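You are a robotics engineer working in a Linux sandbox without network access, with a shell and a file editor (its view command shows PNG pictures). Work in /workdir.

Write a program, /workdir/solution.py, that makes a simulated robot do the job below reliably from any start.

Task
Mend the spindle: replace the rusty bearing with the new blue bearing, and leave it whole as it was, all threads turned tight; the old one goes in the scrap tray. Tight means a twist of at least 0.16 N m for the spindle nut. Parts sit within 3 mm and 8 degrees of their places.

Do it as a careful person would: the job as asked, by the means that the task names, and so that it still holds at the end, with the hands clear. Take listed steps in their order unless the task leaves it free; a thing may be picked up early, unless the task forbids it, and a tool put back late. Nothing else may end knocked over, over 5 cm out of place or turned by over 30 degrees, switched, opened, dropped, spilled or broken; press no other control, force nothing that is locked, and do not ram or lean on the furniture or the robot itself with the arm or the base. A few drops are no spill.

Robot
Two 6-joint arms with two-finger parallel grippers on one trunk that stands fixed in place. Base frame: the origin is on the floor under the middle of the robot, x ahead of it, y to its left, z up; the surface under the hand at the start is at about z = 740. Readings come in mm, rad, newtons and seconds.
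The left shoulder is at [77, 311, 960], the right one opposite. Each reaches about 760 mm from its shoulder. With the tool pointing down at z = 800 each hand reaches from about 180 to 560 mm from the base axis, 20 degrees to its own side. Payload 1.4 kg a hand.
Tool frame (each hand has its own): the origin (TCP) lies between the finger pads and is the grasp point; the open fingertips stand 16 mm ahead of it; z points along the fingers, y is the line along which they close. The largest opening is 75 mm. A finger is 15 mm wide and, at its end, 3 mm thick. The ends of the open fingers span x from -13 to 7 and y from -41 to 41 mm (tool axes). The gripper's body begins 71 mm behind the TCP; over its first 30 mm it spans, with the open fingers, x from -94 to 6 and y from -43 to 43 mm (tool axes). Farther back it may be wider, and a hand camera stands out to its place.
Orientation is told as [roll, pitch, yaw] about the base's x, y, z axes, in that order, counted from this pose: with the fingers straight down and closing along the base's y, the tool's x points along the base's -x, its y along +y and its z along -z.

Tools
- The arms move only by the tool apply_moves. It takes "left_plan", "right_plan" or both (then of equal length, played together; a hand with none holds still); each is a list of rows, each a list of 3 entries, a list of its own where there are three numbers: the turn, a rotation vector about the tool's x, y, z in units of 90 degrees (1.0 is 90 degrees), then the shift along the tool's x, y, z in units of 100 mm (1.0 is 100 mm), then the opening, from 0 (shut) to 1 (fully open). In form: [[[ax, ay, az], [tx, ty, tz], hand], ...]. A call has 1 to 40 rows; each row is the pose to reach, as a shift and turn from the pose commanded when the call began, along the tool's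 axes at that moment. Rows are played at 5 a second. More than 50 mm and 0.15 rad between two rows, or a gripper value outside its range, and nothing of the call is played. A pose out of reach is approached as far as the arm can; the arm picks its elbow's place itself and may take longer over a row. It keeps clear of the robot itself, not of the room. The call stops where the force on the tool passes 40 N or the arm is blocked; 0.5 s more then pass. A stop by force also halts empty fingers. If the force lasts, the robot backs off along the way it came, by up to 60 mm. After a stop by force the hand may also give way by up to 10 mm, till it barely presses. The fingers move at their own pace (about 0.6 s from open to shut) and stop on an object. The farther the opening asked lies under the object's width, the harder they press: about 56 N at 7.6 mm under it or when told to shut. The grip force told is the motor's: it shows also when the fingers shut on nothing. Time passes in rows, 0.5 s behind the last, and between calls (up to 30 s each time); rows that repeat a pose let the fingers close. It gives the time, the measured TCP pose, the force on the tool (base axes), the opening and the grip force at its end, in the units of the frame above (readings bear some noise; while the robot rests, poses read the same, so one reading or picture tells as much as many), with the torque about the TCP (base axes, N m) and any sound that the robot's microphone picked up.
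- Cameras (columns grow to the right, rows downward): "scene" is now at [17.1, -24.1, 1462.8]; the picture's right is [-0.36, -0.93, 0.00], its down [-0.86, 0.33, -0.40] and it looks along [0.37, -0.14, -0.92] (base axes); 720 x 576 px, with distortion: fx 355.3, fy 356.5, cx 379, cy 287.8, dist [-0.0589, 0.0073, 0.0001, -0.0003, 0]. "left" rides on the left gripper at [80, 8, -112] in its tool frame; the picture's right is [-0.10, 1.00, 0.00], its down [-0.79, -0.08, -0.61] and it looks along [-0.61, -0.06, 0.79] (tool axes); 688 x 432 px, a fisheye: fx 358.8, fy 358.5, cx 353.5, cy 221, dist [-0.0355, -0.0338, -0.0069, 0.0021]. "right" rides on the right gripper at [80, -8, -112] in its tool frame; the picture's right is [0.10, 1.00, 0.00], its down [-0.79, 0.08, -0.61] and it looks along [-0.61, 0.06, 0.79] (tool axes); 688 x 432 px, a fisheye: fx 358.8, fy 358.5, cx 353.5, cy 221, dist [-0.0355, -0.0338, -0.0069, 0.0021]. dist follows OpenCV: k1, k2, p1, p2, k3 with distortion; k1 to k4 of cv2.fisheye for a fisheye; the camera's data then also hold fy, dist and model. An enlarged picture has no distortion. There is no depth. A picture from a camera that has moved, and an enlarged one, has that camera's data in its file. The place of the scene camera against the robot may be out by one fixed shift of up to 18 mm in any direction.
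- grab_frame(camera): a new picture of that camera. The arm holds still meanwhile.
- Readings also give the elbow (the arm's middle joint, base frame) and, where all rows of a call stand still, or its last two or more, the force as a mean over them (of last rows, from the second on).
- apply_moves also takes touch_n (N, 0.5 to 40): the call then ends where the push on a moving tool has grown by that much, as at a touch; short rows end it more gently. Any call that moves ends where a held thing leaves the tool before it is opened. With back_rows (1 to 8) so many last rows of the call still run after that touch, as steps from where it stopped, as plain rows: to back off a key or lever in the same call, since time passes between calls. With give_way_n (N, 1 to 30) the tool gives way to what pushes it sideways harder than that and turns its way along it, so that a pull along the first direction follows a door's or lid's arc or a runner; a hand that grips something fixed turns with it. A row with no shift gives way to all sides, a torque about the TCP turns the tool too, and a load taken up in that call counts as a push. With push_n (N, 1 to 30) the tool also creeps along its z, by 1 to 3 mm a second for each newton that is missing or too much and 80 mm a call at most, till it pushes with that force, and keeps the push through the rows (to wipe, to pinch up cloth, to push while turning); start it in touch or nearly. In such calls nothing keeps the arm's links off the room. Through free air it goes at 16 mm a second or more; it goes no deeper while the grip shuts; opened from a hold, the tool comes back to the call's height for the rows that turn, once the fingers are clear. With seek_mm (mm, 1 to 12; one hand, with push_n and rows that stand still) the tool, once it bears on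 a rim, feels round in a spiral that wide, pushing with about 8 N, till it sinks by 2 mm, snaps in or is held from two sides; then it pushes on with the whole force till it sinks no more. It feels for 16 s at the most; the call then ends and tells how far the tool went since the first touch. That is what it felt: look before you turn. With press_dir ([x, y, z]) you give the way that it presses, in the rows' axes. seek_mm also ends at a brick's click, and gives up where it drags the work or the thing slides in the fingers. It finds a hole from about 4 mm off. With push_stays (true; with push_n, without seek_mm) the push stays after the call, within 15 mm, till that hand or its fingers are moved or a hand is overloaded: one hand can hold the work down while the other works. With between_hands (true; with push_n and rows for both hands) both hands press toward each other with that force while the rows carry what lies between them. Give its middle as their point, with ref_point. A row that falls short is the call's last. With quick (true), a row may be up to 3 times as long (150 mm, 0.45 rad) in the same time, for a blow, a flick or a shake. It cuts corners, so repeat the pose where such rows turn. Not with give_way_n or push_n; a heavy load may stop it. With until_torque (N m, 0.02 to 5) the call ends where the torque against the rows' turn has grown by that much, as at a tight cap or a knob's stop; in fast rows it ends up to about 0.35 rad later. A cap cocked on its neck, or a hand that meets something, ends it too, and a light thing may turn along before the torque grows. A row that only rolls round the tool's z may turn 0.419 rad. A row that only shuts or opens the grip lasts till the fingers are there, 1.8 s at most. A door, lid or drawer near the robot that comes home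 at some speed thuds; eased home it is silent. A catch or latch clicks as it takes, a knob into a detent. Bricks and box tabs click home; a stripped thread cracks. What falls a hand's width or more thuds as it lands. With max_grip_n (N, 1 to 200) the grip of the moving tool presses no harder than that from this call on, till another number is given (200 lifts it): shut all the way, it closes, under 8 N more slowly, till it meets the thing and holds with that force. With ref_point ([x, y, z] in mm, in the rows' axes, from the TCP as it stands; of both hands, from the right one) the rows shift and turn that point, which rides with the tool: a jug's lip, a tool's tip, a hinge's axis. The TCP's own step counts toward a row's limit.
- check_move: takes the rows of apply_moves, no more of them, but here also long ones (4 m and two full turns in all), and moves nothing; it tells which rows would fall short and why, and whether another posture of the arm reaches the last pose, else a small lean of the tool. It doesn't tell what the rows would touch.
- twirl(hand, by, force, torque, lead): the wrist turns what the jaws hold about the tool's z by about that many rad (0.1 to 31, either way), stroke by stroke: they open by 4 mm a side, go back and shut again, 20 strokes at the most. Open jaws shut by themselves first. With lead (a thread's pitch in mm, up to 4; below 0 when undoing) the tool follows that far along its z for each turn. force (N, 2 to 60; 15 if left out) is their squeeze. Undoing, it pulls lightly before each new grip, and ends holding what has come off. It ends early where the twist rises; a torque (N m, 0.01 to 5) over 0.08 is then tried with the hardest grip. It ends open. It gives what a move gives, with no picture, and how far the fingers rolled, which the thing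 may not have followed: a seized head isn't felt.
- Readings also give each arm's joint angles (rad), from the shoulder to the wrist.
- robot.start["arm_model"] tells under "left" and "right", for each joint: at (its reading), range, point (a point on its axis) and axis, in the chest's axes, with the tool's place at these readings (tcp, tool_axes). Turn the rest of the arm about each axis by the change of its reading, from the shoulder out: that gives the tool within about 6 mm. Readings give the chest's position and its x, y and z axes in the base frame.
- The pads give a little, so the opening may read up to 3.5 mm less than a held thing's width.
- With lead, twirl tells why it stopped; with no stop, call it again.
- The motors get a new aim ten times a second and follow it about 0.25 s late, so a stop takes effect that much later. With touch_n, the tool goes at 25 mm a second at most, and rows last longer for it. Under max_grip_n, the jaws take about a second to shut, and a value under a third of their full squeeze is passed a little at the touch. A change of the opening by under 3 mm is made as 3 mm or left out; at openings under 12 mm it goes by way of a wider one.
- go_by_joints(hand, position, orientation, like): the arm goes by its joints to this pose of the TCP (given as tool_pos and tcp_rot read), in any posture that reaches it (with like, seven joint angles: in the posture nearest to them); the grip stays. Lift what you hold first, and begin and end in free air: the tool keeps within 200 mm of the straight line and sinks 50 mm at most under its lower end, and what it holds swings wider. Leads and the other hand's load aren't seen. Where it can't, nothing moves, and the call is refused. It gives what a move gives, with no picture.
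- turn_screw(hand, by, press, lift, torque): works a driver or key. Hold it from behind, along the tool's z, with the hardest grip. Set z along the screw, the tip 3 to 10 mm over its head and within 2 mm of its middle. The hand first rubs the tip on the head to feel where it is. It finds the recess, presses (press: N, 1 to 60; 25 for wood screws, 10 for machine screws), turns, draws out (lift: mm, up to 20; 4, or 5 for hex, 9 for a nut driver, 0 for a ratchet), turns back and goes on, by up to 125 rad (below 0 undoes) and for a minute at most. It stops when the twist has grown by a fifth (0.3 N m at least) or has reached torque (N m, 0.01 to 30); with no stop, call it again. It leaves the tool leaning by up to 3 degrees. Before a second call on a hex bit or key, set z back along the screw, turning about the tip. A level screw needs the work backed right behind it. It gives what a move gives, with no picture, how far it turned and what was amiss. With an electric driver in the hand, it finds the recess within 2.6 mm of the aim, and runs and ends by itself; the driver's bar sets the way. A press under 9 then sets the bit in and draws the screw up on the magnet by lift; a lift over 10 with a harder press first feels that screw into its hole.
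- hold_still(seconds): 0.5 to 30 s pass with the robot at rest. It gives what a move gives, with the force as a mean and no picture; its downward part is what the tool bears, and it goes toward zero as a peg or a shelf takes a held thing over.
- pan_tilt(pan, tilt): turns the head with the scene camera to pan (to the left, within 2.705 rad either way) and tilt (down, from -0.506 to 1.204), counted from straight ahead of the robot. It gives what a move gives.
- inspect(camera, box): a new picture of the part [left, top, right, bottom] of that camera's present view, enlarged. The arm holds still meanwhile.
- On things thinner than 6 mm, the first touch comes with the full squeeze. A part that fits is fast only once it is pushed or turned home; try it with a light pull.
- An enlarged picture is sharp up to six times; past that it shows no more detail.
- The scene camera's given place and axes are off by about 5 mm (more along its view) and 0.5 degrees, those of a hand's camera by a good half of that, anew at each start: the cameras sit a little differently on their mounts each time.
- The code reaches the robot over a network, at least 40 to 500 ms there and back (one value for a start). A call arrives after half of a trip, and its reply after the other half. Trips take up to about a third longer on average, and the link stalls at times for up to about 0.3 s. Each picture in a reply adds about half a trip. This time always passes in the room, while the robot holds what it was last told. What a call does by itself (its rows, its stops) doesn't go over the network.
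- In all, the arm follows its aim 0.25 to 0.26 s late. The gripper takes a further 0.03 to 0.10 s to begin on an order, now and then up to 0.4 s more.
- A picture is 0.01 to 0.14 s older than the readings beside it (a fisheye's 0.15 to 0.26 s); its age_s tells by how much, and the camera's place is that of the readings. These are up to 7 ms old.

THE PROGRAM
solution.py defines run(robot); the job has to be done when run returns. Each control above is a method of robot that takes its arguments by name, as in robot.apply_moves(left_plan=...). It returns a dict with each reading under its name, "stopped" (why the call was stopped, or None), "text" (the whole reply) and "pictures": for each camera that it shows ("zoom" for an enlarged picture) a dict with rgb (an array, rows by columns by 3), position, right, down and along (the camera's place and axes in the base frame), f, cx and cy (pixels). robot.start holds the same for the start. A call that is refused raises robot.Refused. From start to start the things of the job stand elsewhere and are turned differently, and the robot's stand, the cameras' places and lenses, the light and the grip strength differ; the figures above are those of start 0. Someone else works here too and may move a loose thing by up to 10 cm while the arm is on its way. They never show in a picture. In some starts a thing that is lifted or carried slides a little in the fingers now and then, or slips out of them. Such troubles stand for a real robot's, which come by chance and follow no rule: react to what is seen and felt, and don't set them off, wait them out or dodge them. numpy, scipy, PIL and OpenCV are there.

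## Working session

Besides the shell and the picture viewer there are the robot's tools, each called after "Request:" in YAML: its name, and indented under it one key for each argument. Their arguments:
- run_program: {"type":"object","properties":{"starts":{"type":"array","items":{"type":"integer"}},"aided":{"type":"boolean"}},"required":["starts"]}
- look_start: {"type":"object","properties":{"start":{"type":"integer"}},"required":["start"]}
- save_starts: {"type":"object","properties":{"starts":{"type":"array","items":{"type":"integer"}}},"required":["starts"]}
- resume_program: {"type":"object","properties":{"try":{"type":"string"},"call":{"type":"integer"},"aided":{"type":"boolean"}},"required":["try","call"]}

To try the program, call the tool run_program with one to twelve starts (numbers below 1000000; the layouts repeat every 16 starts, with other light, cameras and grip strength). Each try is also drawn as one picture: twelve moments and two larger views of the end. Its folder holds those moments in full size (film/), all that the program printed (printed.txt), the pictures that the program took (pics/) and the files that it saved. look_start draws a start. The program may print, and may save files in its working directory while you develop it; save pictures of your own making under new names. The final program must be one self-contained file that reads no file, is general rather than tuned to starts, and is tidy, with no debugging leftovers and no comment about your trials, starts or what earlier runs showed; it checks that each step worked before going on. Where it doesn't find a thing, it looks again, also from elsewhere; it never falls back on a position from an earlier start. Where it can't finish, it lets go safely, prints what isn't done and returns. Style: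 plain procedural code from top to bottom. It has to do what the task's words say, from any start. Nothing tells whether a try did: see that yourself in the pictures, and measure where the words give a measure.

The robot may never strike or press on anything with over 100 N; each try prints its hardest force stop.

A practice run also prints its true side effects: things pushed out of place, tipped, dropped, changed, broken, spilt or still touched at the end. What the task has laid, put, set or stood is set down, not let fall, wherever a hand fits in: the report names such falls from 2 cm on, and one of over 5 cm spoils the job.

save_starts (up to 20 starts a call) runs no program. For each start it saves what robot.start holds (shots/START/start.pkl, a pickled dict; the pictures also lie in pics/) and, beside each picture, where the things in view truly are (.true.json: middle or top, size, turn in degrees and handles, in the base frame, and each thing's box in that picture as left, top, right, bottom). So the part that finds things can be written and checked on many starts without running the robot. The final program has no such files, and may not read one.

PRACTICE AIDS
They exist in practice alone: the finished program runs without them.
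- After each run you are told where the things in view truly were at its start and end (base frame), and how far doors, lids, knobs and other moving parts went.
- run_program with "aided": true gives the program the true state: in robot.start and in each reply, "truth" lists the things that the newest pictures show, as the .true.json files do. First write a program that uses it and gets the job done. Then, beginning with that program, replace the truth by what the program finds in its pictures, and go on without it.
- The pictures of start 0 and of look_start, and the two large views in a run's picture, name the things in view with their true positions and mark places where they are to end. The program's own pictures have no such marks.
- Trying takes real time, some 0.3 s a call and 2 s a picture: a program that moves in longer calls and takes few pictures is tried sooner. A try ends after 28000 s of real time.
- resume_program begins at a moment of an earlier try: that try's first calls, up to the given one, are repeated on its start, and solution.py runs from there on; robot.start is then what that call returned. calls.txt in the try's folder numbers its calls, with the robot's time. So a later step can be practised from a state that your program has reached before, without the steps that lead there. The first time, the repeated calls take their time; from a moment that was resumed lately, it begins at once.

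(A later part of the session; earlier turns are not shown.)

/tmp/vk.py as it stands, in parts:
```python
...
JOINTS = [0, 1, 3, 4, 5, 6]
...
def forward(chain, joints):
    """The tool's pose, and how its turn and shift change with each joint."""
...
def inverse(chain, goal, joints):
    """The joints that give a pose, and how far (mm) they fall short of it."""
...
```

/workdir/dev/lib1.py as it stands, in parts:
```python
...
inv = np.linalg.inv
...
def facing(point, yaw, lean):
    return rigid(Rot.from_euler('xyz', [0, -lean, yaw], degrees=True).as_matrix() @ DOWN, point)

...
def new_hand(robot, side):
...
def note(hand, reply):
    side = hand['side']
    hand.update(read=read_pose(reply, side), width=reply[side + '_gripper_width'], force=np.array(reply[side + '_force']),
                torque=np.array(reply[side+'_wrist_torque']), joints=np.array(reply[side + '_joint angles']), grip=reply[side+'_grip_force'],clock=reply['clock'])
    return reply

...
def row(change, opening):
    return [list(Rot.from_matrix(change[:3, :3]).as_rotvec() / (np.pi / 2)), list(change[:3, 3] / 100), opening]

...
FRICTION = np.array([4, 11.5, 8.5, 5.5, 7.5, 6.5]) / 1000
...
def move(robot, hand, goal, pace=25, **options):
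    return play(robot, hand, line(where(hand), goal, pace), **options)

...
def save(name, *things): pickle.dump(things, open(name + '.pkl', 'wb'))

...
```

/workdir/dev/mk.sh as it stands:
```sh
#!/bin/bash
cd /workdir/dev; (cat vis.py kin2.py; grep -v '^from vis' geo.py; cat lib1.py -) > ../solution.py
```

```bash
cd /workdir; cat dev/kin2.py dev/geo.py dev/lib1.py dev/dbg.py
```

```text
# ---------------------------------------------------------------- the arm

JOINTS = [0, 1, 3, 4, 5, 6]


def arm_chain(start, side):
    model = start['arm_model'][side]
    chest = rigid(np.array(start['chest axes']).T, start['chest position'])
    axes = np.array(model['axis'])[JOINTS] @ chest[:3, :3].T
    return {'points': apply(chest, np.array(model['point'])[JOINTS]), 'axes': axes / np.linalg.norm(axes, axis=1)[:, None],
            'at': np.array(model['at'])[JOINTS], 'range': np.array(model['range'])[JOINTS],
            'tool': chest @ rigid(Rot.from_matrix(np.array(model['tool_axes']).T).as_matrix(), model['tcp'])}


def forward(chain, joints):
    """The tool's pose, and how its turn and shift change with each joint."""
    pose, points, axes = np.eye(4), [], []
    for point, axis, rotation in zip(chain['points'], chain['axes'], turn(chain['axes'] * (joints - chain['at'])[:, None])):
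        points.append(pose[:3, :3] @ point + pose[:3, 3])
        axes.append(pose[:3, :3] @ axis)
        pose = pose @ rigid(rotation, point - rotation @ point)
    pose = pose @ chain['tool']
    return pose, np.hstack([axes, np.cross(axes, pose[:3, 3] - points)]).T


def difference(goal, pose):
    return np.concatenate([Rot.from_matrix(goal[:3, :3] @ pose[:3, :3].T).as_rotvec(), goal[:3, 3] - pose[:3, 3]])


def inverse(chain, goal, joints):
    """The joints that give a pose, and how far (mm) they fall short of it."""
    weight = np.array([250, 250, 250, 1, 1, 1.0])
    for _ in range(25):
        pose, slope = forward(chain, joints)
        gap, slope = difference(goal, pose) * weight, slope * weight[:, None]
        if np.linalg.norm(gap) < 0.01:
            break
        change = np.linalg.solve(slope.T @ slope + 4 * np.eye(6), slope.T @ gap)
        joints = np.clip(joints + change / max(1, np.abs(change).max() / 0.4), *chain['range'].T)
    return joints, np.linalg.norm(gap)
from vis import *
Q=dict(a=41.6,b=59.6,h=11.6,h0=.4,bx=30,by=48,br=5,bh=16,cr=22,ch=23.5,sr=18,sh=33.5,tr=12.5,
       hr=27,hz0=40.3,hz1=94,hr1=26,hz2=95,d1=47.5,d2=51.5,g1=90,
       pr=25,pz0=97,pz1=98.5,pz2=111.5,pz3=113,pg=19,nr=15.8,nz0=113.6,nz1=127,nr1=15,nz2=127.8,nh=6)
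Q.update(a=41.45,b=59.7,h=11.35,br=5.05,bh=15.6,cr=22.7,ch=24.4,sr=18.85,sh=33.1,tr=12.8,hr=26.95,hz0=40.35,hz1=94.1,hr1=26.2,hz2=95.1,pz0=96.9,pz1=98.9,pz2=111,pz3=113.05,nr=15.9,nz0=114.2,nz1=126.8,nz2=127.0,nh=6.3)
def plate(q):
    a,b,h,h0=q['a'],q['b'],q['h'],q['h0']
    c=[(-1,-1),(1,-1),(1,1),(-1,1)]
    L=[]
    for i in range(4):
        u=np.array(c[i])*(a,b); v=np.array(c[i-1])*(a,b); d=(v-u)/np.linalg.norm(v-u)*2.5
        L+=[((*(u+d),z),(*(v-d),z)) for z in (h0,h)]
        L+=[((*u,2),(*u,10))]
    return shape(lines=L,hulls=[ConvexHull([(x*(a-.05),y*(b-.05),z) for x,y in c for z in (h0+.05,h-.05)]).equations])
def base(q):
    bolts=[lathe([(q['br'],12),(q['br'],q['bh']),(0,q['bh'])],[(q['br'],12),(q['br']-.2,q['bh'])],x*q['bx'],y*q['by']) for x in(-1,1) for y in(-1,1)]
    col=lathe([(q['cr'],12),(q['cr'],q['ch']),(q['sr'],q['ch']),(q['sr'],q['sh']),(q['tr'],q['sh']),(q['tr'],42)],[(q['cr'],12),(q['cr'],q['ch']),(q['sr'],q['ch']),(q['sr'],q['sh'])])
    return joined(plate(q),*bolts,col)
def housing(q):
    return lathe([(21,q['hz0']),(q['hr'],q['hz0']),(q['hr'],q['hz1']),(q['hr1'],q['hz2']),(17,q['hz2'])],[(q['hr']-.1,q['hz0']),(q['hr'],q['hz1']),(q['hr1'],q['hz2'])])
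def pulley(q):
    r=q['pr']
    return lathe([(8,q['pz0']),(r,q['pz0']),(r,q['pz1']),(q['pg'],102),(q['pg'],108),(r,q['pz2']),(r,q['pz3']),(8,q['pz3'])],[(r,q['pz0']),(r,q['pz1']),(r,q['pz2']),(r,q['pz3'])])
def nut(q):
    return lathe([(5,q['nz0']),(q['nr'],q['nz0']),(q['nr'],q['nz1']),(q['nr1'],q['nz2']),(q['nh'],q['nz2'])],[(q['nr'],q['nz0']),(q['nr'],q['nz1']),(q['nh'],q['nz2'])])
def whole(q): return joined(base(q),housing(q),pulley(q),nut(q))

import pickle, time, os
np.set_printoptions(precision=2, suppress=True, linewidth=170)
DOWN = np.diag([-1.0, 1.0, -1.0])
UP = np.array([0, 0, 1.0])
inv = np.linalg.inv
def rv(T): return np.degrees(Rot.from_matrix(T[:3,:3]).as_rotvec())

def facing(point, yaw, lean):
    return rigid(Rot.from_euler('xyz', [0, -lean, yaw], degrees=True).as_matrix() @ DOWN, point)

def fingers(width):
    lines, hulls = [], []
    for s in (-1, 1):
        def at(x, y, z):
            return x, s * (width / 2 + y), z
        lines += [(at(-10.2, -0.2, 8), at(-43.4, 1.8, -29)), (at(5, 0.3, 16), at(-2, 0.3, 16)),
                  (at(6, 0.3, 16), at(6, 2, 16)), (at(7, 3.2, 12), at(7, 7.6, -12.4)),
                  (at(7, 7.6, -12.4), at(7.3, 21.9, -47))]
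        for corners in ([(7, 0, 16.5), (-6, 0, 16.5), (7, 3.5, 16.5), (-6, 3.5, 16.5), (8, 0, -12), (-30, 0, -12), (8, 8.5, -12), (-30, 8.5, -12)],
                        [(8, 0, -12), (-30, 0, -12), (8, 8.5, -12), (-30, 8.5, -12), (9, 1, -72), (-80, 1, -72), (9, 32, -72), (-80, 32, -72)]):
            hulls.append(ConvexHull([at(*c) for c in corners]).equations)
    hulls.append(ConvexHull([(x, y, z) for x in (-94, 9) for y in (-70, 70) for z in (-60, -100)]).equations)
    return shape(lines=lines), shape(hulls=hulls)

def read_pose(reply, side):
    return rigid(Rot.from_euler('xyz', reply[side + '_tcp_rot']).as_matrix() @ DOWN, reply[side + '_tool_pos'])

def new_hand(robot, side):
    hand = {'side': side, 'error': np.eye(4), 'opening': 1.0}
    note(hand, robot.start)
    hand.update(aim=hand['read'].copy(), chain=arm_chain(robot.start, side), sag=np.zeros(6))
    rot = [-28.44,-31.36,91.76] if side == 'left' else [-30.57,-27.72,81.09]
    hand['given'] = rigid(turn(np.radians(rot)), [80, 8 if side == 'left' else -8, -112])
    hand['mount'] = hand['given'].copy()
    return hand

def note(hand, reply):
    side = hand['side']
    hand.update(read=read_pose(reply, side), width=reply[side + '_gripper_width'], force=np.array(reply[side + '_force']),
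                torque=np.array(reply[side+'_wrist_torque']), joints=np.array(reply[side + '_joint angles']), grip=reply[side+'_grip_force'],clock=reply['clock'])
    return reply

def where(hand):
    return hand['error'] @ hand['read']

def row(change, opening):
    return [list(Rot.from_matrix(change[:3, :3]).as_rotvec() / (np.pi / 2)), list(change[:3, 3] / 100), opening]

def show(hand, tag, reply=None):
    w=where(hand); e=Rot.from_matrix(w[:3,:3]@DOWN).as_euler('xyz',degrees=True)
    print(f"{hand['clock']:6.1f} {tag:10s}", w[:3,3].round(1), e.round(1), 'F', hand['force'], 'T', hand['torque'], 'w', hand['width'], hand['grip'], (reply or {}).get('stopped') or '')

FRICTION = np.array([4, 11.5, 8.5, 5.5, 7.5, 6.5]) / 1000

def play(robot, hand, poses, free=True, quiet=False, rest=0, **options):
    chain, start = hand['chain'], hand['aim']
    joints = first = inverse(chain, hand['read'], hand['joints'][JOINTS])[0]
    lag = inverse(chain, start, joints)[0] - joints
    low, high = hand['sag'] - FRICTION, hand['sag'] + FRICTION
    if free and len(poses) == 1:
        low, high = np.minimum(low, lag), np.maximum(high, lag)
    rows = []
    for pose in poses:
        target = inverse(chain, inv(hand['error']) @ pose, joints)[0]
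        lag = np.clip(lag + 8 * (target - joints), low, high)
        joints = target
        aim = forward(chain, joints + lag)[0]
        rows.append(row(inv(start) @ aim, hand['opening']))
    reply = note(hand, robot.apply_moves(**{hand['side'] + '_plan': rows + rows[-1:] * rest}, **options))
    hand['aim'] = hand['read'].copy() if reply['stopped'] else aim
    if free and not reply['stopped']:
        now = inverse(chain, hand['read'], joints)[0]
        led = (np.abs(now - first) > 0.004) & ((lag >= high) | (lag <= low))
        side = np.where(lag >= high, 1, -1)
        hand['sag'] = hand['sag'] + 0.4 * led * np.clip(joints + lag - now - side * FRICTION - hand['sag'], -0.01, 0.01)
    if not quiet: show(hand, 'move', reply)
    return reply

def line(start, goal, pace=25):
    gap = difference(goal, start)
    count = int(max(1, np.ceil(np.linalg.norm(gap[3:]) / pace), np.ceil(np.linalg.norm(gap[:3]) / 0.1)))
    return [rigid(turn(gap[:3] * k / count) @ start[:3, :3], start[:3, 3] + gap[3:] * k / count) for k in range(1, count + 1)]

def move(robot, hand, goal, pace=25, **options):
    return play(robot, hand, line(where(hand), goal, pace), **options)

def miss(hand, goal):
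    now = where(hand)
    return goal[:3, 3] - now[:3, 3], np.degrees(Rot.from_matrix(goal[:3, :3] @ now[:3, :3].T).magnitude())

def settle(robot, hand, goal, near=0.7, tries=8, **k):
    L=[]
    for n in range(tries):
        shift, angle = miss(hand, goal)
        if np.linalg.norm(shift) < near and angle < near:
            break
        move(robot, hand, goal, quiet=True, **k)
        L.append(round(float(np.linalg.norm(miss(hand,goal)[0])),1))
    show(hand, f'settle', {'stopped':str(L)})

def jaws(robot, hand, opening, **options):
    hand['opening'] = opening
    reply = note(hand, robot.apply_moves(**{hand['side'] + '_plan': [row(np.eye(4), opening)] * 4}, **options))
    show(hand, 'jaws', reply)

def photo(robot, hand, box=(210, 0, 490, 280)):
    picture = dict(robot.inspect(camera=hand['side'], box=list(box))['pictures']['zoom'])
    hand['read'] = camera_pose(picture) @ inv(hand['given'])
    return picture

def calibrate(robot, hand):
    before = hand['read']
    picture = photo(robot, hand, (210, 100, 490, 380))
    print('given', (inv(before) @ camera_pose(picture))[:3,3], rv(inv(before) @ camera_pose(picture)))
    prior = inv(hand['given'])
    pose, share = fit(picture, fingers(hand['width'])[0], prior, np.zeros(3), prior[:3, :3], np.array([0.004] * 3 + [3] * 3), reach=30)
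    hand['mount'] = inv(pose)
    print('mount', round(share, 2), hand['mount'][:3, 3])

def sight(robot, hand, body, place, reach=0, picture=None):
    picture = picture or photo(robot, hand)
    eye = inv(where(hand) @ hand['mount'])
    tool = inv(hand['mount'])
    pose, share = fit(picture, body, eye @ place, tool[:3, 3], eye[:3, :3], np.array([0.06] * 3 + [8] * 3), [(fingers(hand['width'])[1], tool)], reach)
    old = where(hand)
    hand['error'] = place @ inv(pose) @ tool @ inv(hand['read'])
    new = where(hand)
    print('       sight', round(share, 2), 'err', rv(hand['error']), new[:3,3]-hand['read'][:3,3], 'chg', rv(new@inv(old)), new[:3,3]-old[:3,3], 'at', new[:3,3]-place[:3,3], 'q',hand['joints'])
    LOG.append(dict(read=hand['read'],true=new,share=share,joints=hand['joints'],aim=hand['aim'],cam=place@inv(pose)))
    return picture

LOG=[]
def truth(r, *names):
    for t in r.get('truth', []):
        if 'centre' in t and any(n in t['name'] for n in names): print('       truth', t['name'], t['centre'], t['yaw'], t['tilt'], t['size'], t['foot_top_z'])
def save(name, *things): pickle.dump(things, open(name + '.pkl', 'wb'))

def swing(robot, hand, centre, angle, rise=0, start=None, **options):
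    now = where(hand) if start is None else start
    count = int(np.ceil(abs(np.radians(angle)) / 0.115))
    return play(robot, hand, [about(centre, UP * np.radians(angle) * k / count, UP * rise * k / count) @ now for k in range(1, count + 1)], **options)
def nudge(robot, hand, d, rest=0, **options):
    return move(robot, hand, rigid(shift=d) @ where(hand), rest=rest, **options)
def load(path): return pickle.load(open('/workdir/runs/'+path+'.pkl','rb'))
import json
from PIL import Image
from vis import *
np.set_printoptions(precision=2, suppress=True, linewidth=160)
def load(path):
    path=path.replace('.png','').replace('.json','')
    p=json.load(open(path+'.json'))
    for k in ('position','right','down','along','dist'):
        if k in p: p[k]=np.array(p[k],float)
    p['rgb']=np.array(Image.open(path+'.png').convert('RGB'))
    return p
def overlay(p,items,screens=(),gain=1.0,s=1):
    im=np.clip(255*(p['rgb']/255.)**gain,0,255).astype(np.uint8)
    if s!=1: im=cv2.resize(im,None,fx=s,fy=s,interpolation=cv2.INTER_CUBIC)
    for body,pose in items:
        scale=p['f']/np.linalg.norm(pose[:3,3])
        _,uv,_=visible_edges(p,body,pose,screens,7/scale)
        for u in uv: cv2.circle(im,tuple(np.round(((u+.5)*s-.5)*16).astype(int)),14,(255,255,0),-1,cv2.LINE_AA,4)
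    return im
def mont(ims,cols,path='/tmp/a.png',maxw=1500):
    h=max(i.shape[0] for i in ims); w=max(i.shape[1] for i in ims)
    rows=(len(ims)+cols-1)//cols
    M=np.zeros((h*rows,w*cols,3),np.uint8)
    for k,i in enumerate(ims): M[(k//cols)*h:(k//cols)*h+i.shape[0],(k%cols)*w:(k%cols)*w+i.shape[1]]=i
    if M.shape[1]>maxw: M=cv2.resize(M,None,fx=maxw/M.shape[1],fy=maxw/M.shape[1],interpolation=cv2.INTER_AREA)
    Image.fromarray(M).save(path)
def rv(T): return np.degrees(Rot.from_matrix(T[:3,:3]).as_rotvec())
```

```bash
cd /workdir; sed -n '/^def run/,$p' solution.py; cat dev/bundle.py; for d in runs/*; do echo $d $(wc -l < $d/calls.txt) $(ls $d | tr '\n' ' '); done; tail -30 runs/009_start8/printed.txt
```

```text
def run(robot):
    h=new_hand(robot,'left')
    c=[t for t in robot.start['truth'] if t['name']=='spindle housing'][0]['centre']
    sp=np.array([c[0],c[1],740.]); place=rigid(shift=sp)
    b=np.degrees(np.arctan2(sp[1]-300,sp[0]-60))
    full=whole(Q)
    settle(robot,h,facing(sp+[-50,0,200],b,15),3)
    calibrate(robot,h)
    sight(robot,h,full,place,100)
    rng=np.random.default_rng(1)
    for k in range(14):
        settle(robot,h,facing(sp+[-10,0,165]+rng.uniform(-8,8,3),b+rng.uniform(-3,3),15+rng.uniform(-2,2)),.7,5)
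        sight(robot,h,full,place)
    for yaw,lean in [(40,12),(85,12),(45,12),(0,12),(-45,12),(-85,12),(-40,12),(0,0),(0,30)]:
        settle(robot,h,facing(sp+[0,0,160],b+yaw,lean),.7,5)
        sight(robot,h,full,place,20)
    save('log',h,LOG)
from dbg import *
def bundle(views, params, sig, iters=(8,5,4,3,2,2,1.5), verbose=True):
    """views: dicts with p, make(params)->body, pose, prior, pivot, axes, spread, screens"""
    names=list(sig); p0=dict(params); params=dict(params)
    n=len(names); N=n+6*len(views)
    for window in iters:
        H=np.zeros((N,N)); g=np.zeros(N); shares=[]
        for k,name in enumerate(names):
            H[k,k]+=sig[name]**-2; g[k]+=(p0[name]-params[name])/sig[name]**2
        centres=[]
        for vi,v in enumerate(views):
            p=v['p']; pose=v['pose']; body=v['make'](params)
            scale=p['f']/np.linalg.norm(pose[:3,3]); eye=np.linalg.inv(pose)[:3,3]
            sp=5.0137/scale
            P,T=edge_points(body,eye,sp)
            keep=~hidden(P,eye,body); X=apply(pose,P); uv=pixels(p,X); h,w=p['rgb'].shape[:2]
            keep&=(uv>3).all(1)&(uv<(w-4,h-4)).all(1)
            for s,pl in v.get('screens',()):
                b=np.linalg.inv(pl); keep&=~hidden(apply(b,X),b[:3,3],s)
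            X=X[keep]; uv=uv[keep]; al=pixels(p,X+.1*T[keep]@pose[:3,:3].T)-uv; al/=np.linalg.norm(al,axis=1)[:,None]; nr=al[:,::-1]*(1,-1)
            off=np.arange(-2*window,2*window+.1,.5)
            st=edge_strength(p,1.2,uv[:,None]+off[:,None]*nr[:,None],nr)
            l,m,r=st[:,:-2],st[:,1:-1],st[:,2:]; pk=(m>l)&(m>=r)
            found=off[1:-1]+.5*np.where(pk,.5*(r-l)/np.maximum(2*m-l-r,1e-9),0)
            worth=pk*m**2/(m**2+.025**2); f=worth/(1+(found/(.6*window))**2)**2
            b=f.argmax(1); rows=np.arange(len(X)); wt=f[rows,b]/(1.5*window)**2; d=found[rows,b]
            shares.append((worth*np.exp(-(found/2)**2)).max(1).mean())
            J=np.zeros((len(X),N))
            for k,name in enumerate(names):
                for e in (1e-3,-1e-3):
                    P2,_=edge_points(v['make']({**params,name:params[name]+e}),eye,sp)
                    if len(P2)==len(P): break
                J[:,k]=((pixels(p,apply(pose,P2[keep]))-uv)*nr).sum(1)/e
            mo=pose@np.linalg.inv(v['prior']); c=apply(mo,v['pivot']); ax=v['axes']; centres.append(c)
            state=np.r_[Rot.from_matrix(mo[:3,:3]).as_rotvec()@ax,(c-v['pivot'])@ax]
            moves=[np.cross(a,X-c) for a in ax.T]+[a+0*X for a in ax.T]
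            s=slice(n+6*vi,n+6*vi+6)
            J[:,s]=np.stack([((pixels(p,X+1e-4*mv)-uv)*nr).sum(1)*1e4 for mv in moves],1)
            H+=J.T@(wt[:,None]*J); g+=J.T@(wt*d)
            H[s,s]+=np.diag(v['spread']**-2.); g[s]-=state/v['spread']**2
        for vi,v in enumerate(views):
            if 'same' in v:
                a=slice(n+6*vi,n+6*vi+6); b=slice(n+6*v['same'],n+6*v['same']+6); W=np.diag([1e10]*3+[1e6]*3)
                H[a,a]+=W; H[b,b]+=W; H[a,b]-=W; H[b,a]-=W
        x=np.linalg.solve(H,g)
        for k,name in enumerate(names): params[name]+=x[k]
        for vi,v in enumerate(views):
            c=x[n+6*vi:n+6*vi+6]; v['pose']=about(centres[vi],v['axes']@c[:3],v['axes']@c[3:])@v['pose']
    sd=np.sqrt(np.diag(np.linalg.inv(H)))
    if verbose:
        print('shares',np.round(shares,2))
        print(', '.join(f'{nm}={params[nm]:.2f}({sd[k]:.2f})' for k,nm in enumerate(names)))
    return params
runs/002_start4 6 calls.txt film film.png pics printed.txt solution.py
runs/003_start2 13 calls.txt film film.png pics printed.txt solution.py
runs/004_start8 30 calls.txt film film.png pics printed.txt solution.py
runs/005_start11 73 calls.txt film film.png pics printed.txt solution.py
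runs/006_start8 27 a.pkl b.pkl calls.txt film film.png pics printed.txt solution.py
runs/007_start8 71 b.pkl calls.txt film film.png pics printed.txt solution.py
runs/008_start14 71 calls.txt film film.png log.pkl pics printed.txt solution.py
runs/008_start4 71 calls.txt film film.png log.pkl pics printed.txt solution.py
runs/008_start8 71 calls.txt film film.png log.pkl pics printed.txt solution.py
runs/009_start0 126 calls.txt film film.png log.pkl pics printed.txt solution.py
runs/009_start15 126 calls.txt film film.png log.pkl pics printed.txt solution.py
runs/009_start8 123 calls.txt film film.png log.pkl pics printed.txt solution.py
  49.5 settle     [423.1 155.3 906.5] [  0.  -16.6 -23.8] F [-4.2  2.1 -0.4] T [-0.03 -0.04  0.03] w 75.1 0.1 [1.3, 1.2, 1.2, 1.8, 0.9]
       sight 0.78 err [1.66 0.47 0.87] [ 0.04  0.7  -0.57] chg [-0.28 -0.23  0.19] [ 0.69 -0.19  1.44] at [ -5.3    5.74 166.96] q [ 0.37  0.36  0.    1.67  0.79  1.53 -0.05]
  51.8 settle     [419.7 150.1 909.2] [ -0.  -16.2 -24.2] F [-0.4  0.4 -0.2] T [-0.02 -0.02 -0.08] w 75.1 0.1 [1.2, 0.5]
       sight 0.78 err [1.78 0.74 0.93] [ 0.37  2.4  -2.36] chg [0.12 0.27 0.06] [ 0.22  1.85 -1.67] at [ -9.36   1.85 167.81] q [ 0.39  0.36  0.    1.66  0.81  1.53 -0.04]
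  56.8 settle     [422.  152.1 900.2] [ -0.2 -13.6 -20.3] F [ 4.2 -0.7  1.3] T [ 0.04 -0.02 -0.03] w 75.1 0.2 [1.1, 1.5, 1.0, 1.3, 2.7]
       sight 0.79 err [1.92 0.68 0.89] [ 0.48  2.99 -2.3 ] chg [ 0.14 -0.06 -0.04] [0.21 0.32 0.09] at [ -6.98   2.32 160.53] q [0.38 0.41 0.   1.62 0.85 1.55 0.02]
  61.8 settle     [413.3 155.4 910.9] [  0.1 -14.9 -20. ] F [ 1.1 -1.3  1.5] T [ 0.03  0.08 -0.02] w 75.1 0.0 [2.3, 2.8, 2.0, 2.7, 0.3]
       sight 0.79 err [1.87 0.62 0.93] [ 0.53  2.93 -1.75] chg [-0.04 -0.05  0.05] [-0.02  0.41  0.34] at [-15.89   5.5  171.09] q [0.38 0.35 0.   1.67 0.84 1.55 0.03]
  65.9 settle     [416.3 141.9 907. ] [  0.2 -16.3 -20.7] F [-1.3 -0.7 -0.7] T [-0.04  0.04  0.01] w 75.1 0.1 [1.6, 1.6, 0.9, 0.4]
       sight 0.79 err [1.82 0.65 0.9 ] [ 0.    2.28 -2.39] chg [-0.06  0.03 -0.03] [-0.71 -0.83 -0.15] at [-13.36  -9.1  166.73] q [0.41 0.36 0.   1.67 0.8  1.56 0.04]
  71.0 settle     [415.9 144.8 906.7] [ -0.2 -16.9 -20.2] F [-5.7  3.2 -3.2] T [ 0.   -0.07  0.08] w 75.1 0.1 [2.1, 1.4, 1.0, 1.5, 1.0]
       sight 0.79 err [2.04 0.66 1.12] [ 0.06  3.62 -2.86] chg [0.22 0.01 0.21] [ 0.09  1.34 -0.55] at [-12.76  -5.09 166.58] q [0.41 0.35 0.   1.69 0.79 1.55 0.04]
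  73.6 settle     [429.9 150.4 900.5] [ -0.1 -12.1  18.1] F [-6.   2.6 -1.4] T [-0.09 -0.02 -0.06] w 75.1 0.1 [0.6]
       sight 0.78 err [1.82 0.72 0.39] [-0.29  1.02 -1.9 ] chg [-0.23  0.07 -0.72] [-0.18 -3.07  0.93] at [  0.58  -2.65 161.78] q [0.37 0.47 0.   1.52 0.95 1.67 0.66]
  80.2 settle     [431.1 150.4 901.2] [ -0.2 -12.   63. ] F [ 0.6 -0.6 -1. ] T [0.03 0.06 0.04] w 75.1 0.0 [0.9, 0.9, 3.6, 2.8, 1.7]
       sight 0.76 err [1.85 0.72 0.27] [-0.34  1.91 -2.06] chg [ 0.03  0.   -0.12] [-0.02  0.85 -0.23] at [  1.78   1.   160.76] q [0.35 0.49 0.   1.49 1.1  1.75 1.44]
  86.6 settle     [431.1 151.3 899.5] [ -0.1 -12.2  23. ] F [-1.   0.4  0.2] T [0.01 0.   0.  ] w 75.1 0.1 [1.2, 0.7, 1.1, 3.2, 1.8]
       sight 0.78 err [1.87 0.71 0.55] [-0.21  1.21 -1.79] chg [ 0.02 -0.01  0.28] [ 0.14 -0.74  0.27] at [  2.38   0.41 159.69] q [0.36 0.48 0.   1.52 0.96 1.69 0.75]
  91.4 settle     [429.9 149.7 899.9] [  0.1 -12.  -22.3] F [ 3.6 -2.  -0.2] T [0.   0.05 0.  ] w 75.1 0.1 [1.7, 1.3, 0.4]
       sight 0.79 err [1.83 0.76 0.9 ] [ 0.33  2.63 -2.14] chg [-0.04  0.04  0.35] [ 0.53  1.45 -0.34] at [  1.22   0.78 159.51] q [ 0.38  0.47  0.    1.54  0.9   1.54 -0.01]
  97.9 settle     [430.2 149.7 900.9] [  0.2 -12.  -67.2] F [ 1.7 -1.2 -0.5] T [-0.04 -0.01  0.01] w 75.1 0.0 [2.1, 1.6, 1.9, 1.1, 1.0]
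       sight 0.74 err [2.01 0.69 0.85] [-0.31  2.29 -2.05] chg [ 0.18 -0.06 -0.05] [-0.67 -0.29  0.12] at [  0.12  -0.85 161.11] q [ 0.4   0.47  0.    1.52  0.97  1.4  -0.78]
 101.5 settle     [430.4 150.5 899.8] [   0.   -12.  -107.1] F [-2.6  1.3 -0.6] T [0.02 0.02 0.05] w 75.1 0.0 [1.3, 0.7]
       sight 0.74 err [2.14 0.54 0.14] [-0.99  1.2  -1.22] chg [ 0.13 -0.13 -0.72] [-0.65 -1.15  0.79] at [  0.22  -0.63 160.6 ] q [ 0.4   0.5   0.    1.49  1.11  1.33 -1.48]
 108.1 settle     [430.6 149.8 900.7] [ -0.  -12.2 -62. ] F [ 4.1 -2.   2.7] T [0.09 0.06 0.01] w 75.1 0.1 [2.1, 1.8, 1.4, 1.7, 0.9]
       sight 0.74 err [2.02 0.3  0.59] [-0.97  0.48 -0.29] chg [-0.12 -0.25  0.45] [ 0.03 -0.76  0.92] at [  1.18  -0.97 160.35] q [ 0.39  0.48  0.    1.52  0.95  1.4  -0.68]
 112.7 settle     [430.2 150.2 899.5] [ -0.1  -0.  -22.1] F [-4.1  1.3 -1.9] T [-0.06 -0.02 -0.01] w 75.1 0.0 [3.0, 1.2, 0.6]
       sight 0.79 err [1.89 0.54 0.23] [ 0.63  0.11 -0.9 ] chg [-0.13  0.25 -0.36] [ 1.61 -0.4  -0.63] at [  2.51  -0.66 158.85] q [ 0.37  0.69  0.    1.21  1.22  1.54 -0.02]
 116.2 settle     [429.9 149.8 900. ] [ -0.1 -30.1 -22.1] F [ 1.5 -1.5  0.9] T [0.06 0.03 0.01] w 75.1 0.0 [1.2, 0.3]
       sight 0.78 err [1.57 0.86 0.94] [-0.7  0.9 -3.3] chg [-0.31  0.3   0.72] [-1.34  0.85 -2.42] at [ -0.43   0.26 157.74] q [0.37 0.21 0.   1.96 0.42 1.54 0.  ]
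```

View /workdir/start0/pics/000_scene.png

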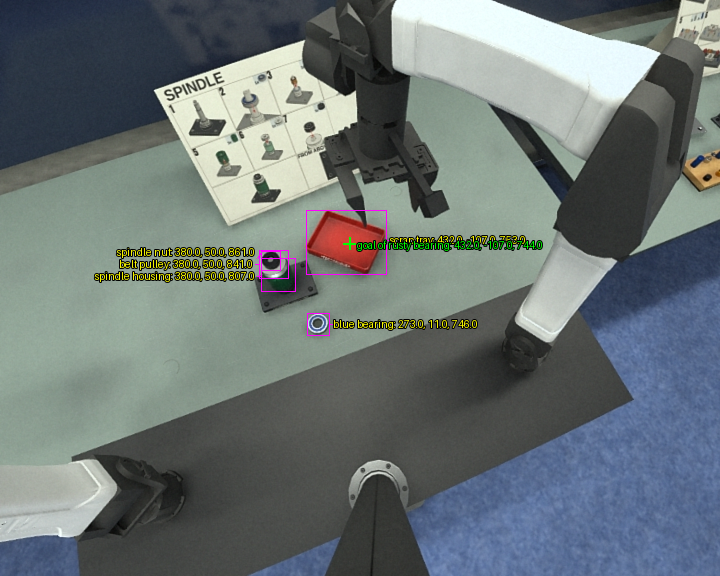

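```bash
cd /workdir; ls runs/002_start4/pics runs/003_start2/pics runs/007_start8/pics | grep png | head -60; cat runs/007_start8/calls.txt | cut -c1-150 | head -80; sed -n '/^def run/,$p' runs/007_start8/solution.py; cat /tmp/mont.py
```

```text
000_left.png
000_right.png
000_scene.png
001_zoom.png
002_zoom.png
003_zoom.png
004_zoom.png
005_zoom.png
006_zoom.png
000_left.png
000_right.png
000_scene.png
003_left.png
007_left.png
008_zoom.png
010_right.png
011_zoom.png
012_scene.png
014_left.png
040_zoom.png
053_left.png
070_left.png
086_left.png
087_zoom.png
1 2.3 s apply_moves
2 3.4 s apply_moves
3 3.5 s inspect
4 4.1 s inspect
5 5.7 s apply_moves
6 6.6 s apply_moves
7 6.8 s inspect
8 8.1 s apply_moves
9 9.0 s apply_moves
10 9.9 s apply_moves
11 10.8 s apply_moves
12 11.9 s apply_moves
13 12.8 s apply_moves
14 13.6 s apply_moves
15 14.5 s apply_moves
16 14.7 s inspect
17 16.0 s apply_moves
18 16.9 s apply_moves
19 17.8 s apply_moves
20 18.7 s apply_moves
21 19.8 s apply_moves
22 20.8 s apply_moves
23 21.8 s apply_moves
24 22.6 s apply_moves
25 24.4 s apply_moves
26 25.4 s apply_moves
27 26.4 s apply_moves
28 29.6 s apply_moves
29 30.4 s apply_moves
30 31.3 s apply_moves
31 32.3 s apply_moves
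32 33.2 s apply_moves
33 34.2 s apply_moves
34 34.4 s inspect
35 35.5 s apply_moves
36 36.5 s apply_moves
37 38.2 s apply_moves
38 40.1 s apply_moves
39 43.3 s apply_moves
40 44.2 s apply_moves
41 45.1 s apply_moves
42 46.8 s apply_moves
43 51.5 s apply_moves
44 51.7 s grab_frame
45 53.6 s apply_moves
46 54.5 s apply_moves
47 55.4 s apply_moves
48 56.3 s apply_moves
49 57.2 s apply_moves
50 59.3 s apply_moves
51 62.4 s apply_moves
52 65.5 s apply_moves
53 66.4 s apply_moves
54 67.3 s apply_moves
55 69.5 s apply_moves
56 74.8 s apply_moves
57 75.0 s grab_frame
58 75.9 s apply_moves
59 76.8 s apply_moves
60 77.7 s apply_moves
61 78.6 s apply_moves
62 79.5 s apply_moves
63 81.3 s apply_moves
64 84.0 s apply_moves
65 87.1 s apply_moves
66 88.1 s apply_moves
67 89.0 s apply_moves
68 90.7 s apply_moves
69 96.0 s apply_moves
70 96.2 s grab_frame
71 96.4 s inspect
def run(robot):
    h,=load('006_start8/a'); note(h,robot.start)
    sp=np.array([430,150,740.]); place=rigid(shift=sp)
    b=np.degrees(np.arctan2(sp[1]-300,sp[0]-60))
    full=joined(BASE,HOUSING,PULLEY)
    z=132.5
    jaws(robot,h,0.65)
    nudge(robot,h,[0,0,8])
    move(robot,h,facing(sp+[0,0,140],b,10))
    swing(robot,h,sp,-90)
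    for k in range(3):
        settle(robot,h,facing(sp+[0,0,z],b-90,10),1.2,5)
        if k==0: 
            sight(robot,h,full,place)
            settle(robot,h,facing(sp+[0,0,z],b-90,10),1.2,5)
        jaws(robot,h,0,max_grip_n=40)
        swing(robot,h,sp,90,0.4)
        swing(robot,h,sp,90,0.4)
        nudge(robot,h,[0,0,8]); 
        move(robot,h,rigid(shift=[0,0,-8])@where(h))
        jaws(robot,h,0.65)
        swing(robot,h,sp,-180)
        truth(robot.grab_frame(camera='left'),'nut','pulley')
    sight(robot,h,full,place)
    save('b',h)
import sys
from PIL import Image
import numpy as np
out=sys.argv[1]; cols=int(sys.argv[2]); fs=sys.argv[3:]
ims=[Image.open(f).convert('RGB') for f in fs]
w=max(i.width for i in ims); h=max(i.height for i in ims)
rows=(len(ims)+cols-1)//cols
M=Image.new('RGB',(w*cols,h*rows))
for k,i in enumerate(ims): M.paste(i,((k%cols)*w,(k//cols)*h))
if M.width>2000: M=M.resize((2000,int(M.height*2000/M.width)),Image.LANCZOS)
M.save(out)
```

```bash
cd /workdir; sed -i 's/2000/1500/g' /tmp/mont.py; python3 /tmp/mont.py /tmp/a.png 2 runs/003_start2/pics/008_zoom.png runs/003_start2/pics/011_zoom.png runs/007_start8/pics/040_zoom.png runs/007_start8/pics/087_zoom.png; cat runs/007_start8/printed.txt | cut -c1-170 | tail -50
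```

```text
  24.4 jaws       [430.9 150.7 872.2] [ -0.    0.1 -22. ] F [-3.2  0.6  0. ] T [ 0.01  0.   -0.04] w 48.8 0.0 
  25.4 move       [429.7 151.1 874.9] [ -0.    0.6 -22. ] F [-6.   1.8 -1.1] T [-0.03 -0.07 -0.03] w 48.8 0.1 
  26.4 move       [430.2 150.5 877.1] [  0.1  -9.  -22.1] F [ 6.1 -3.5  0.2] T [ 0.09  0.08 -0.01] w 48.8 0.0 
  29.6 swing      [433.3 150.5 878.2] [   1.    -8.8 -111.6] F [ 1.6 -1.1 -0.9] T [-0.01 -0.04  0.07] w 48.8 0.1 
  34.2 settle4    [428.3 150.5 871.4] [  -0.4  -10.1 -112.2] F [-2.2  0.7  0.9] T [ 0.04 -0.01 -0.04] w 48.8 0.1 
       sight 0.62 err [1.38 0.19 0.37] [0.01 3.64 4.71] chg [-0.58 -0.41  0.09] [-0.48  2.82  5.28] at [ -1.48   3.26 136.66] q [ 0.41  0.52  0.    1.58  1.02  1.37 -1.55
  36.5 settle2    [429.8 150.5 873.1] [  -0.2  -10.  -111.6] F [-6.8  2.6 -0.4] T [-0.03  0.02 -0.05] w 49.2 1.1 
  38.2 jaws       [430.2 150.3 873. ] [  -0.1  -10.1 -111.4] F [-2.6  2.3  1.2] T [-0.03  0.05  0.05] w 47.4 35.7 
  40.1 swing      [431.5 147.2 875.2] [  0.1 -10.1 -78.7] F [ 3.4 -1.5  1. ] T [ 0.13 -0.07  0.06] w 30.3 36.1 stopped in row 5 (left hand): the held thing left the tool;
  43.3 swing      [434.8 152.5 875.9] [  0.2 -10.5  10.1] F [-0.4  1.1  1. ] T [-0.16 -0.02 -0.1 ] w 30.3 35.2 
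  44.2 move       [434.5 152.2 876.5] [  0.2 -10.5  10.3] F [-2.   1.8 -4.8] T [-0.2  -0.16 -0.14] w 30.3 35.8 
  45.1 move       [435.1 152.7 876.1] [  0.2 -10.5  10.3] F [ 4.7 -1.   1.2] T [-0.07  0.08 -0.05] w 30.3 35.2 
  46.8 jaws       [434.8 152.5 876. ] [  0.2 -10.5  10.3] F [ 1.8 -0.3  0.5] T [ 0.01 -0.02 -0.03] w 49.2 0.0 
  51.5 swing      [427.1 139.8 875.2] [   1.1  -11.  -141.5] F [ 4.  -2.   1.4] T [-0.01  0.05  0.05] w 49.2 0.0 
       truth belt pulley [430.0, 150.0, 842.0] -94.0 0 [50.0, 50.0, 23.0] [830.0, 853.0]
       truth spindle nut [430.0, 150.0, 861.0] -6.0 0 [32.0, 32.0, 14.0] [854.0, 868.0]
  57.2 settle4    [430.3 150.2 874. ] [   0.2   -9.9 -111.8] F [-2.6  1.   2. ] T [ 0.    0.06 -0.06] w 49.2 0.1 
  59.3 jaws       [430.  150.7 874.3] [   0.1   -9.8 -111.4] F [-1.8 -0.2  4.3] T [-0.02 -0.03 -0.01] w 30.3 35.5 
  62.4 swing      [430.4 150.3 874.8] [  0.1 -10.  -22.1] F [-3.7  2.9  2.7] T [-0.23  0.1  -0.15] w 30.3 35.8 
  65.5 swing      [429.7 151.3 875.8] [ 0.3 -9.6 67.7] F [-0.3  2.   5.7] T [-0.21 -0.33 -0.11] w 30.3 35.2 
  66.4 move       [429.5 151.7 876.3] [ 0.4 -9.6 67.9] F [-0.3  0.9  0.6] T [-0.23 -0.39 -0.07] w 30.3 35.8 
  67.3 move       [429.7 151.4 875.8] [ 0.3 -9.6 67.7] F [-0.4  0.2  5.4] T [-0.13 -0.07 -0.04] w 30.3 35.3 
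  69.5 jaws       [429.5 151.6 876.3] [ 0.4 -9.6 67.7] F [-0.8  0.1 -0.3] T [-0.02  0.01  0.  ] w 48.5 0.1 
  74.8 swing      [427.4 139.9 864.7] [  -0.5  -11.4 -110.4] F [ 1.4 -2.4  0.8] T [-0.05  0.    0.13] w 48.5 0.3 
       truth belt pulley [430.0, 150.0, 841.0] -94.0 0 [50.0, 50.0, 23.0] [830.0, 853.0]
       truth spindle nut [430.0, 150.0, 862.0] 173.0 0 [32.0, 32.0, 14.0] [855.0, 869.0]
  79.5 settle4    [430.4 151.3 872.7] [   0.2  -10.  -112.2] F [ 3.1 -1.7 -2.8] T [-0.14 -0.04  0.  ] w 48.8 2.4 
  81.3 jaws       [430.3 151.4 872.8] [   0.2  -10.  -112.2] F [ 3.1 -3.1  0.2] T [-0.08 -0.05  0.02] w 47.7 31.5 
  84.0 swing      [433.7 147.8 876.5] [  1.2 -11.  -51.5] F [-0.2 -0.6  0.1] T [ 0.    0.12 -0.04] w 30.3 34.5 stopped in row 9 (left hand): the held thing left the tool;
  87.1 swing      [433.9 155.  877.5] [  0.8 -11.5  37.7] F [0.4 0.7 0.6] T [-0.4  -0.23 -0.12] w 30.3 35.7 
  88.1 move       [432.5 155.7 878.1] [  1.1 -11.3  38.5] F [-5.6  2.8 -6.2] T [-0.26 -0.35 -0.08] w 30.3 35.6 
  89.0 move       [433.2 154.3 877.3] [  0.8 -11.5  38.5] F [-0.9  0.7  0.5] T [-0.21 -0.12 -0.05] w 30.3 35.5 
  90.7 jaws       [432.1 155.2 877.2] [  1.1 -11.3  38.4] F [-3.2  1.8 -0.6] T [ 0.   -0.02 -0.03] w 48.5 0.1 
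  96.0 swing      [429.7 141.2 875.7] [   1.1  -11.5 -140.8] F [-0.1 -0.8  0.2] T [-0.05  0.    0.08] w 48.5 0.1 
       truth belt pulley [430.0, 150.0, 841.0] -93.0 0 [50.0, 50.0, 23.0] [830.0, 853.0]
       truth spindle nut [430.0, 150.0, 862.0] -94.0 0 [32.0, 32.0, 14.0] [855.0, 869.0]
       sight 0.66 err [1.76 0.56 0.26] [-0.85  1.81 -0.63] chg [ 0.38  0.37 -0.1 ] [-0.94 -1.87 -5.03] at [ -0.34 -11.03 130.48] q [ 0.42  0.54  0.    1.55  1.11  1.36 -2
```

View /tmp/a.png

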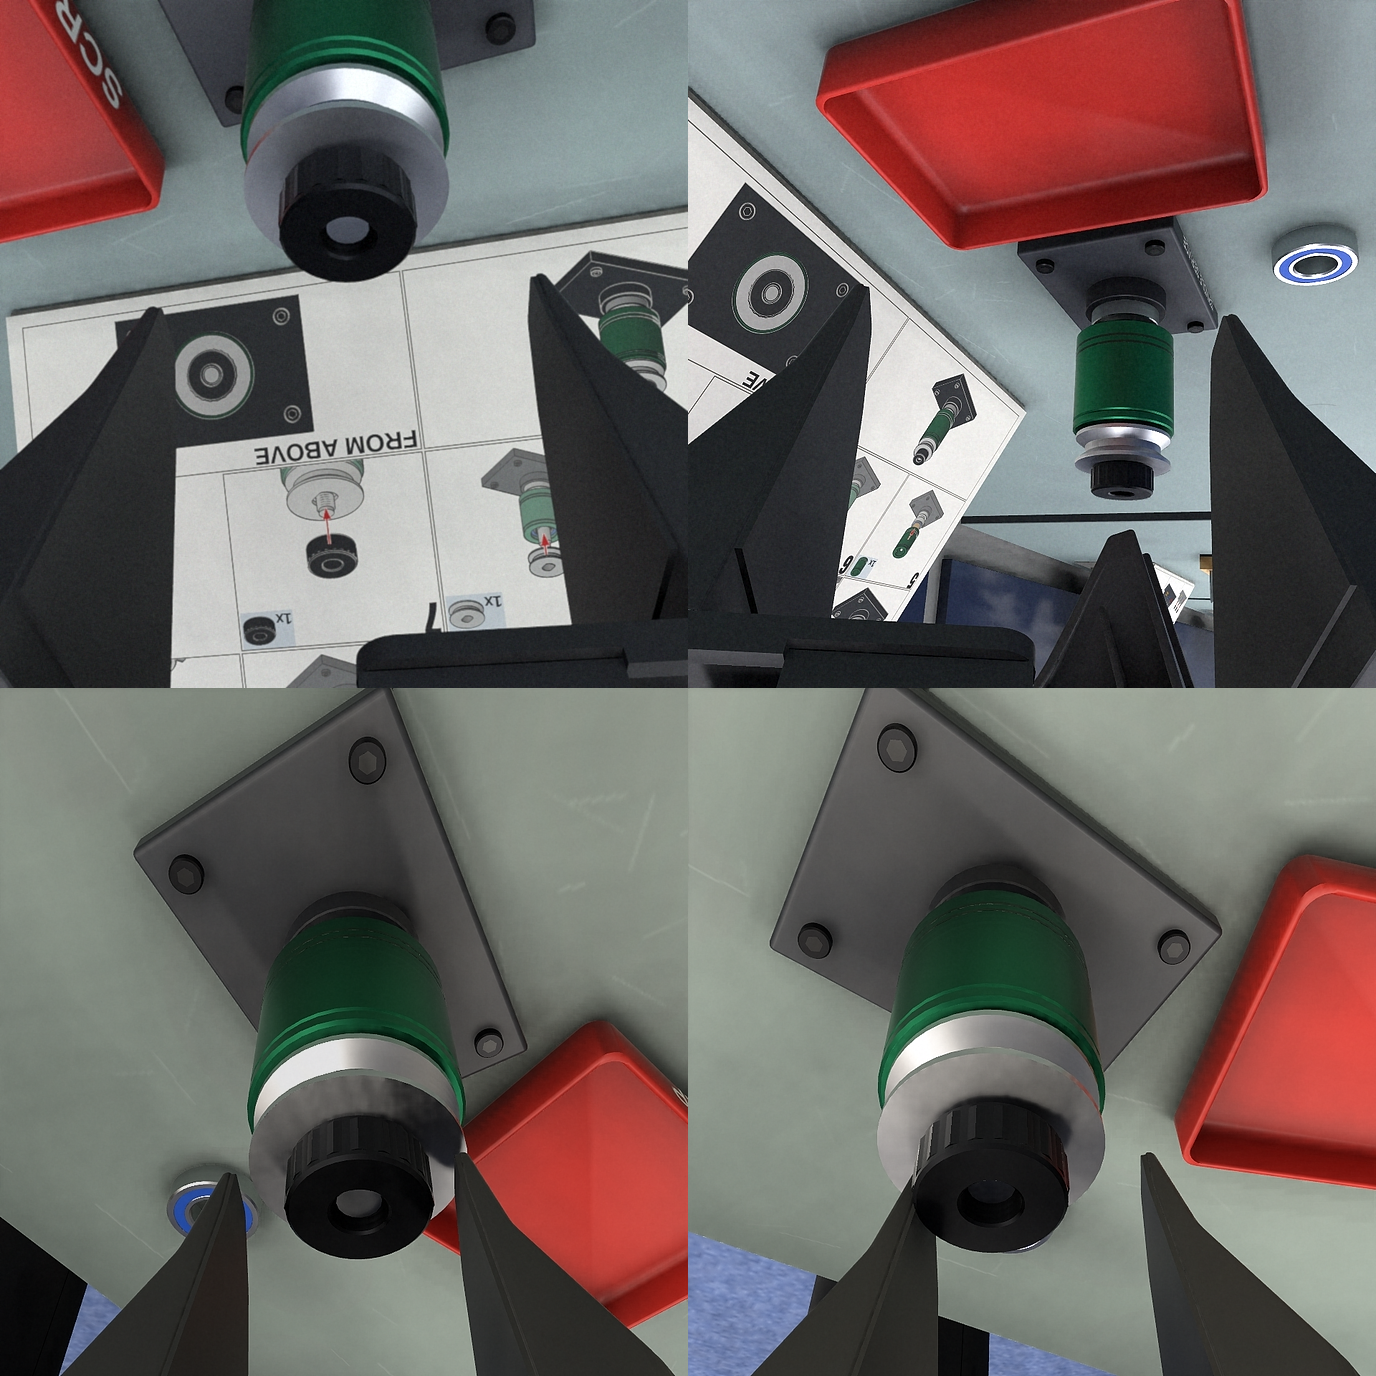

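```bash
cd /workdir/dev; ./mk.sh <<'E'
def run(robot):
    h=new_hand(robot,'left')
    c=[t for t in robot.start['truth'] if t['name']=='spindle housing'][0]['centre']
    sp=np.array([c[0],c[1],740.])
    b=np.degrees(np.arctan2(sp[1]-300,sp[0]-60))
    move(robot,h,facing(sp+[0,0,220],b,12))
    ch=h['chain']
    q0=inverse(ch,h['aim'],h['joints'][JOINTS])[0]
    L=[]
    def go(d,n=1):
        aim=forward(ch,q0+d)[0]
        r=note(h,robot.apply_moves(left_plan=[row(inv(h['aim'])@aim,1.0)]*n))
        h['aim']=aim
        q=inverse(ch,h['read'],h['joints'][JOINTS])[0]
        L.append((d*1000,(q-q0)*1000,(h['joints'][JOINTS]-q0)*1000,h['force'],h['torque'],h['clock']))
    for a in list(range(0,24,3))+list(range(24,-24,-3))+list(range(-24,25,3)):
        go(np.ones(6)*a/1000)
    for k in range(3): go(np.ones(6)*24/1000)
    go(np.ones(6)*-24/1000)
    for k in range(3): go(np.ones(6)*-24/1000)
    rng=np.random.default_rng(0)
    for k in range(60):
        go(rng.uniform(-1,1,6)*(FRICTION+0.006))
    save('sys',L)
E
```

```text
(no output)
```

Request:
run_program:
  starts: [8,11,0]
  aided: true

```text
start 8: the program ran to its end; ended at 101 s after 109 calls; force stops 0; side effects: none; picture: runs/010_start8/film.png
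truly, at the start (base frame, mm): blue bearing middle [319.0, 76.0, 746.0], turned 3.0 degrees; spindle housing middle [430.0, 150.0, 807.0], turned -90.0 degrees; belt pulley middle [430.0, 150.0, 841.0], turned -90.0 degrees; spindle nut middle [430.0, 150.0, 861.0], turned -90.0 degrees; scrap tray top [477.0, -2.0, 744.0], turned 113.0 degrees; scrap tray middle [477.0, -2.0, 753.0], turned 113.0 degrees
truly, at the end (base frame, mm): blue bearing middle [319.0, 76.0, 746.0], turned 3.0 degrees; spindle housing middle [430.0, 150.0, 807.0], turned -90.0 degrees; belt pulley middle [430.0, 150.0, 841.0], turned -90.0 degrees; spindle nut middle [430.0, 150.0, 861.0], turned -90.0 degrees; scrap tray top [477.0, -2.0, 744.0], turned 113.0 degrees; scrap tray middle [477.0, -2.0, 753.0], turned 113.0 degrees; spindle leaflet middle [721.0, 216.0, 873.0], turned -92.0 degrees
   2.2 move       [431.3 151.4 960.2] [ -0.2 -11.7 -22. ] F [-6.9  2.9 -3. ] T [0.01 0.02 0.02] w 75.1 0.1

start 11: the program ran to its end; ended at 114 s after 109 calls; force stops 0; side effects: none; picture: runs/010_start11/film.png
truly, at the start (base frame, mm): blue bearing middle [429.0, -46.0, 746.0], turned 80.0 degrees; spindle housing middle [530.0, 250.0, 807.0], turned -90.0 degrees; belt pulley middle [530.0, 250.0, 841.0], turned -90.0 degrees; spindle nut middle [530.0, 250.0, 861.0], turned -90.0 degrees; scrap tray top [449.0, 113.0, 744.0], turned -169.0 degrees; scrap tray middle [449.0, 113.0, 753.0], turned -169.0 degrees
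truly, at the end (base frame, mm): blue bearing middle [429.0, -46.0, 746.0], turned 80.0 degrees; spindle housing middle [530.0, 250.0, 807.0], turned -90.0 degrees; belt pulley middle [530.0, 250.0, 841.0], turned -90.0 degrees; spindle nut middle [530.0, 250.0, 861.0], turned -90.0 degrees; scrap tray top [449.0, 113.0, 744.0], turned -169.0 degrees; scrap tray middle [449.0, 113.0, 753.0], turned -169.0 degrees; spindle leaflet middle [869.0, 336.0, 873.0], turned -93.0 degrees
   2.8 move       [528.8 250.4 961.5] [  0.2 -11.9  -5.9] F [-14.2   1.8  -5.3] T [-0.07 -0.07  0.06] w 74.9 0.1

start 0: the program ran to its end; ended at 108 s after 109 calls; force stops 0; side effects: none; picture: runs/010_start0/film.png
truly, at the start (base frame, mm): blue bearing middle [273.0, 11.0, 746.0], turned 130.0 degrees; spindle housing middle [380.0, 50.0, 807.0], turned -90.0 degrees; belt pulley middle [380.0, 50.0, 841.0], turned -90.0 degrees; spindle nut middle [380.0, 50.0, 861.0], turned -90.0 degrees; scrap tray top [432.0, -107.0, 744.0], turned -133.0 degrees; scrap tray middle [432.0, -107.0, 753.0], turned -133.0 degrees
truly, at the end (base frame, mm): blue bearing middle [273.0, 11.0, 746.0], turned 130.0 degrees; spindle housing middle [380.0, 50.0, 807.0], turned -90.0 degrees; belt pulley middle [380.0, 50.0, 841.0], turned -90.0 degrees; spindle nut middle [380.0, 50.0, 861.0], turned -90.0 degrees; scrap tray top [432.0, -107.0, 744.0], turned -133.0 degrees; scrap tray middle [432.0, -107.0, 753.0], turned -133.0 degrees; spindle leaflet middle [698.0, -60.0, 873.0], turned -84.0 degrees
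   4.3 move       [380.6  50.5 959.5] [  0.  -11.9 -37.9] F [-6.8  5.9 -2.9] T [-0.05 -0.04 -0.02] w 74.9 0.0
```

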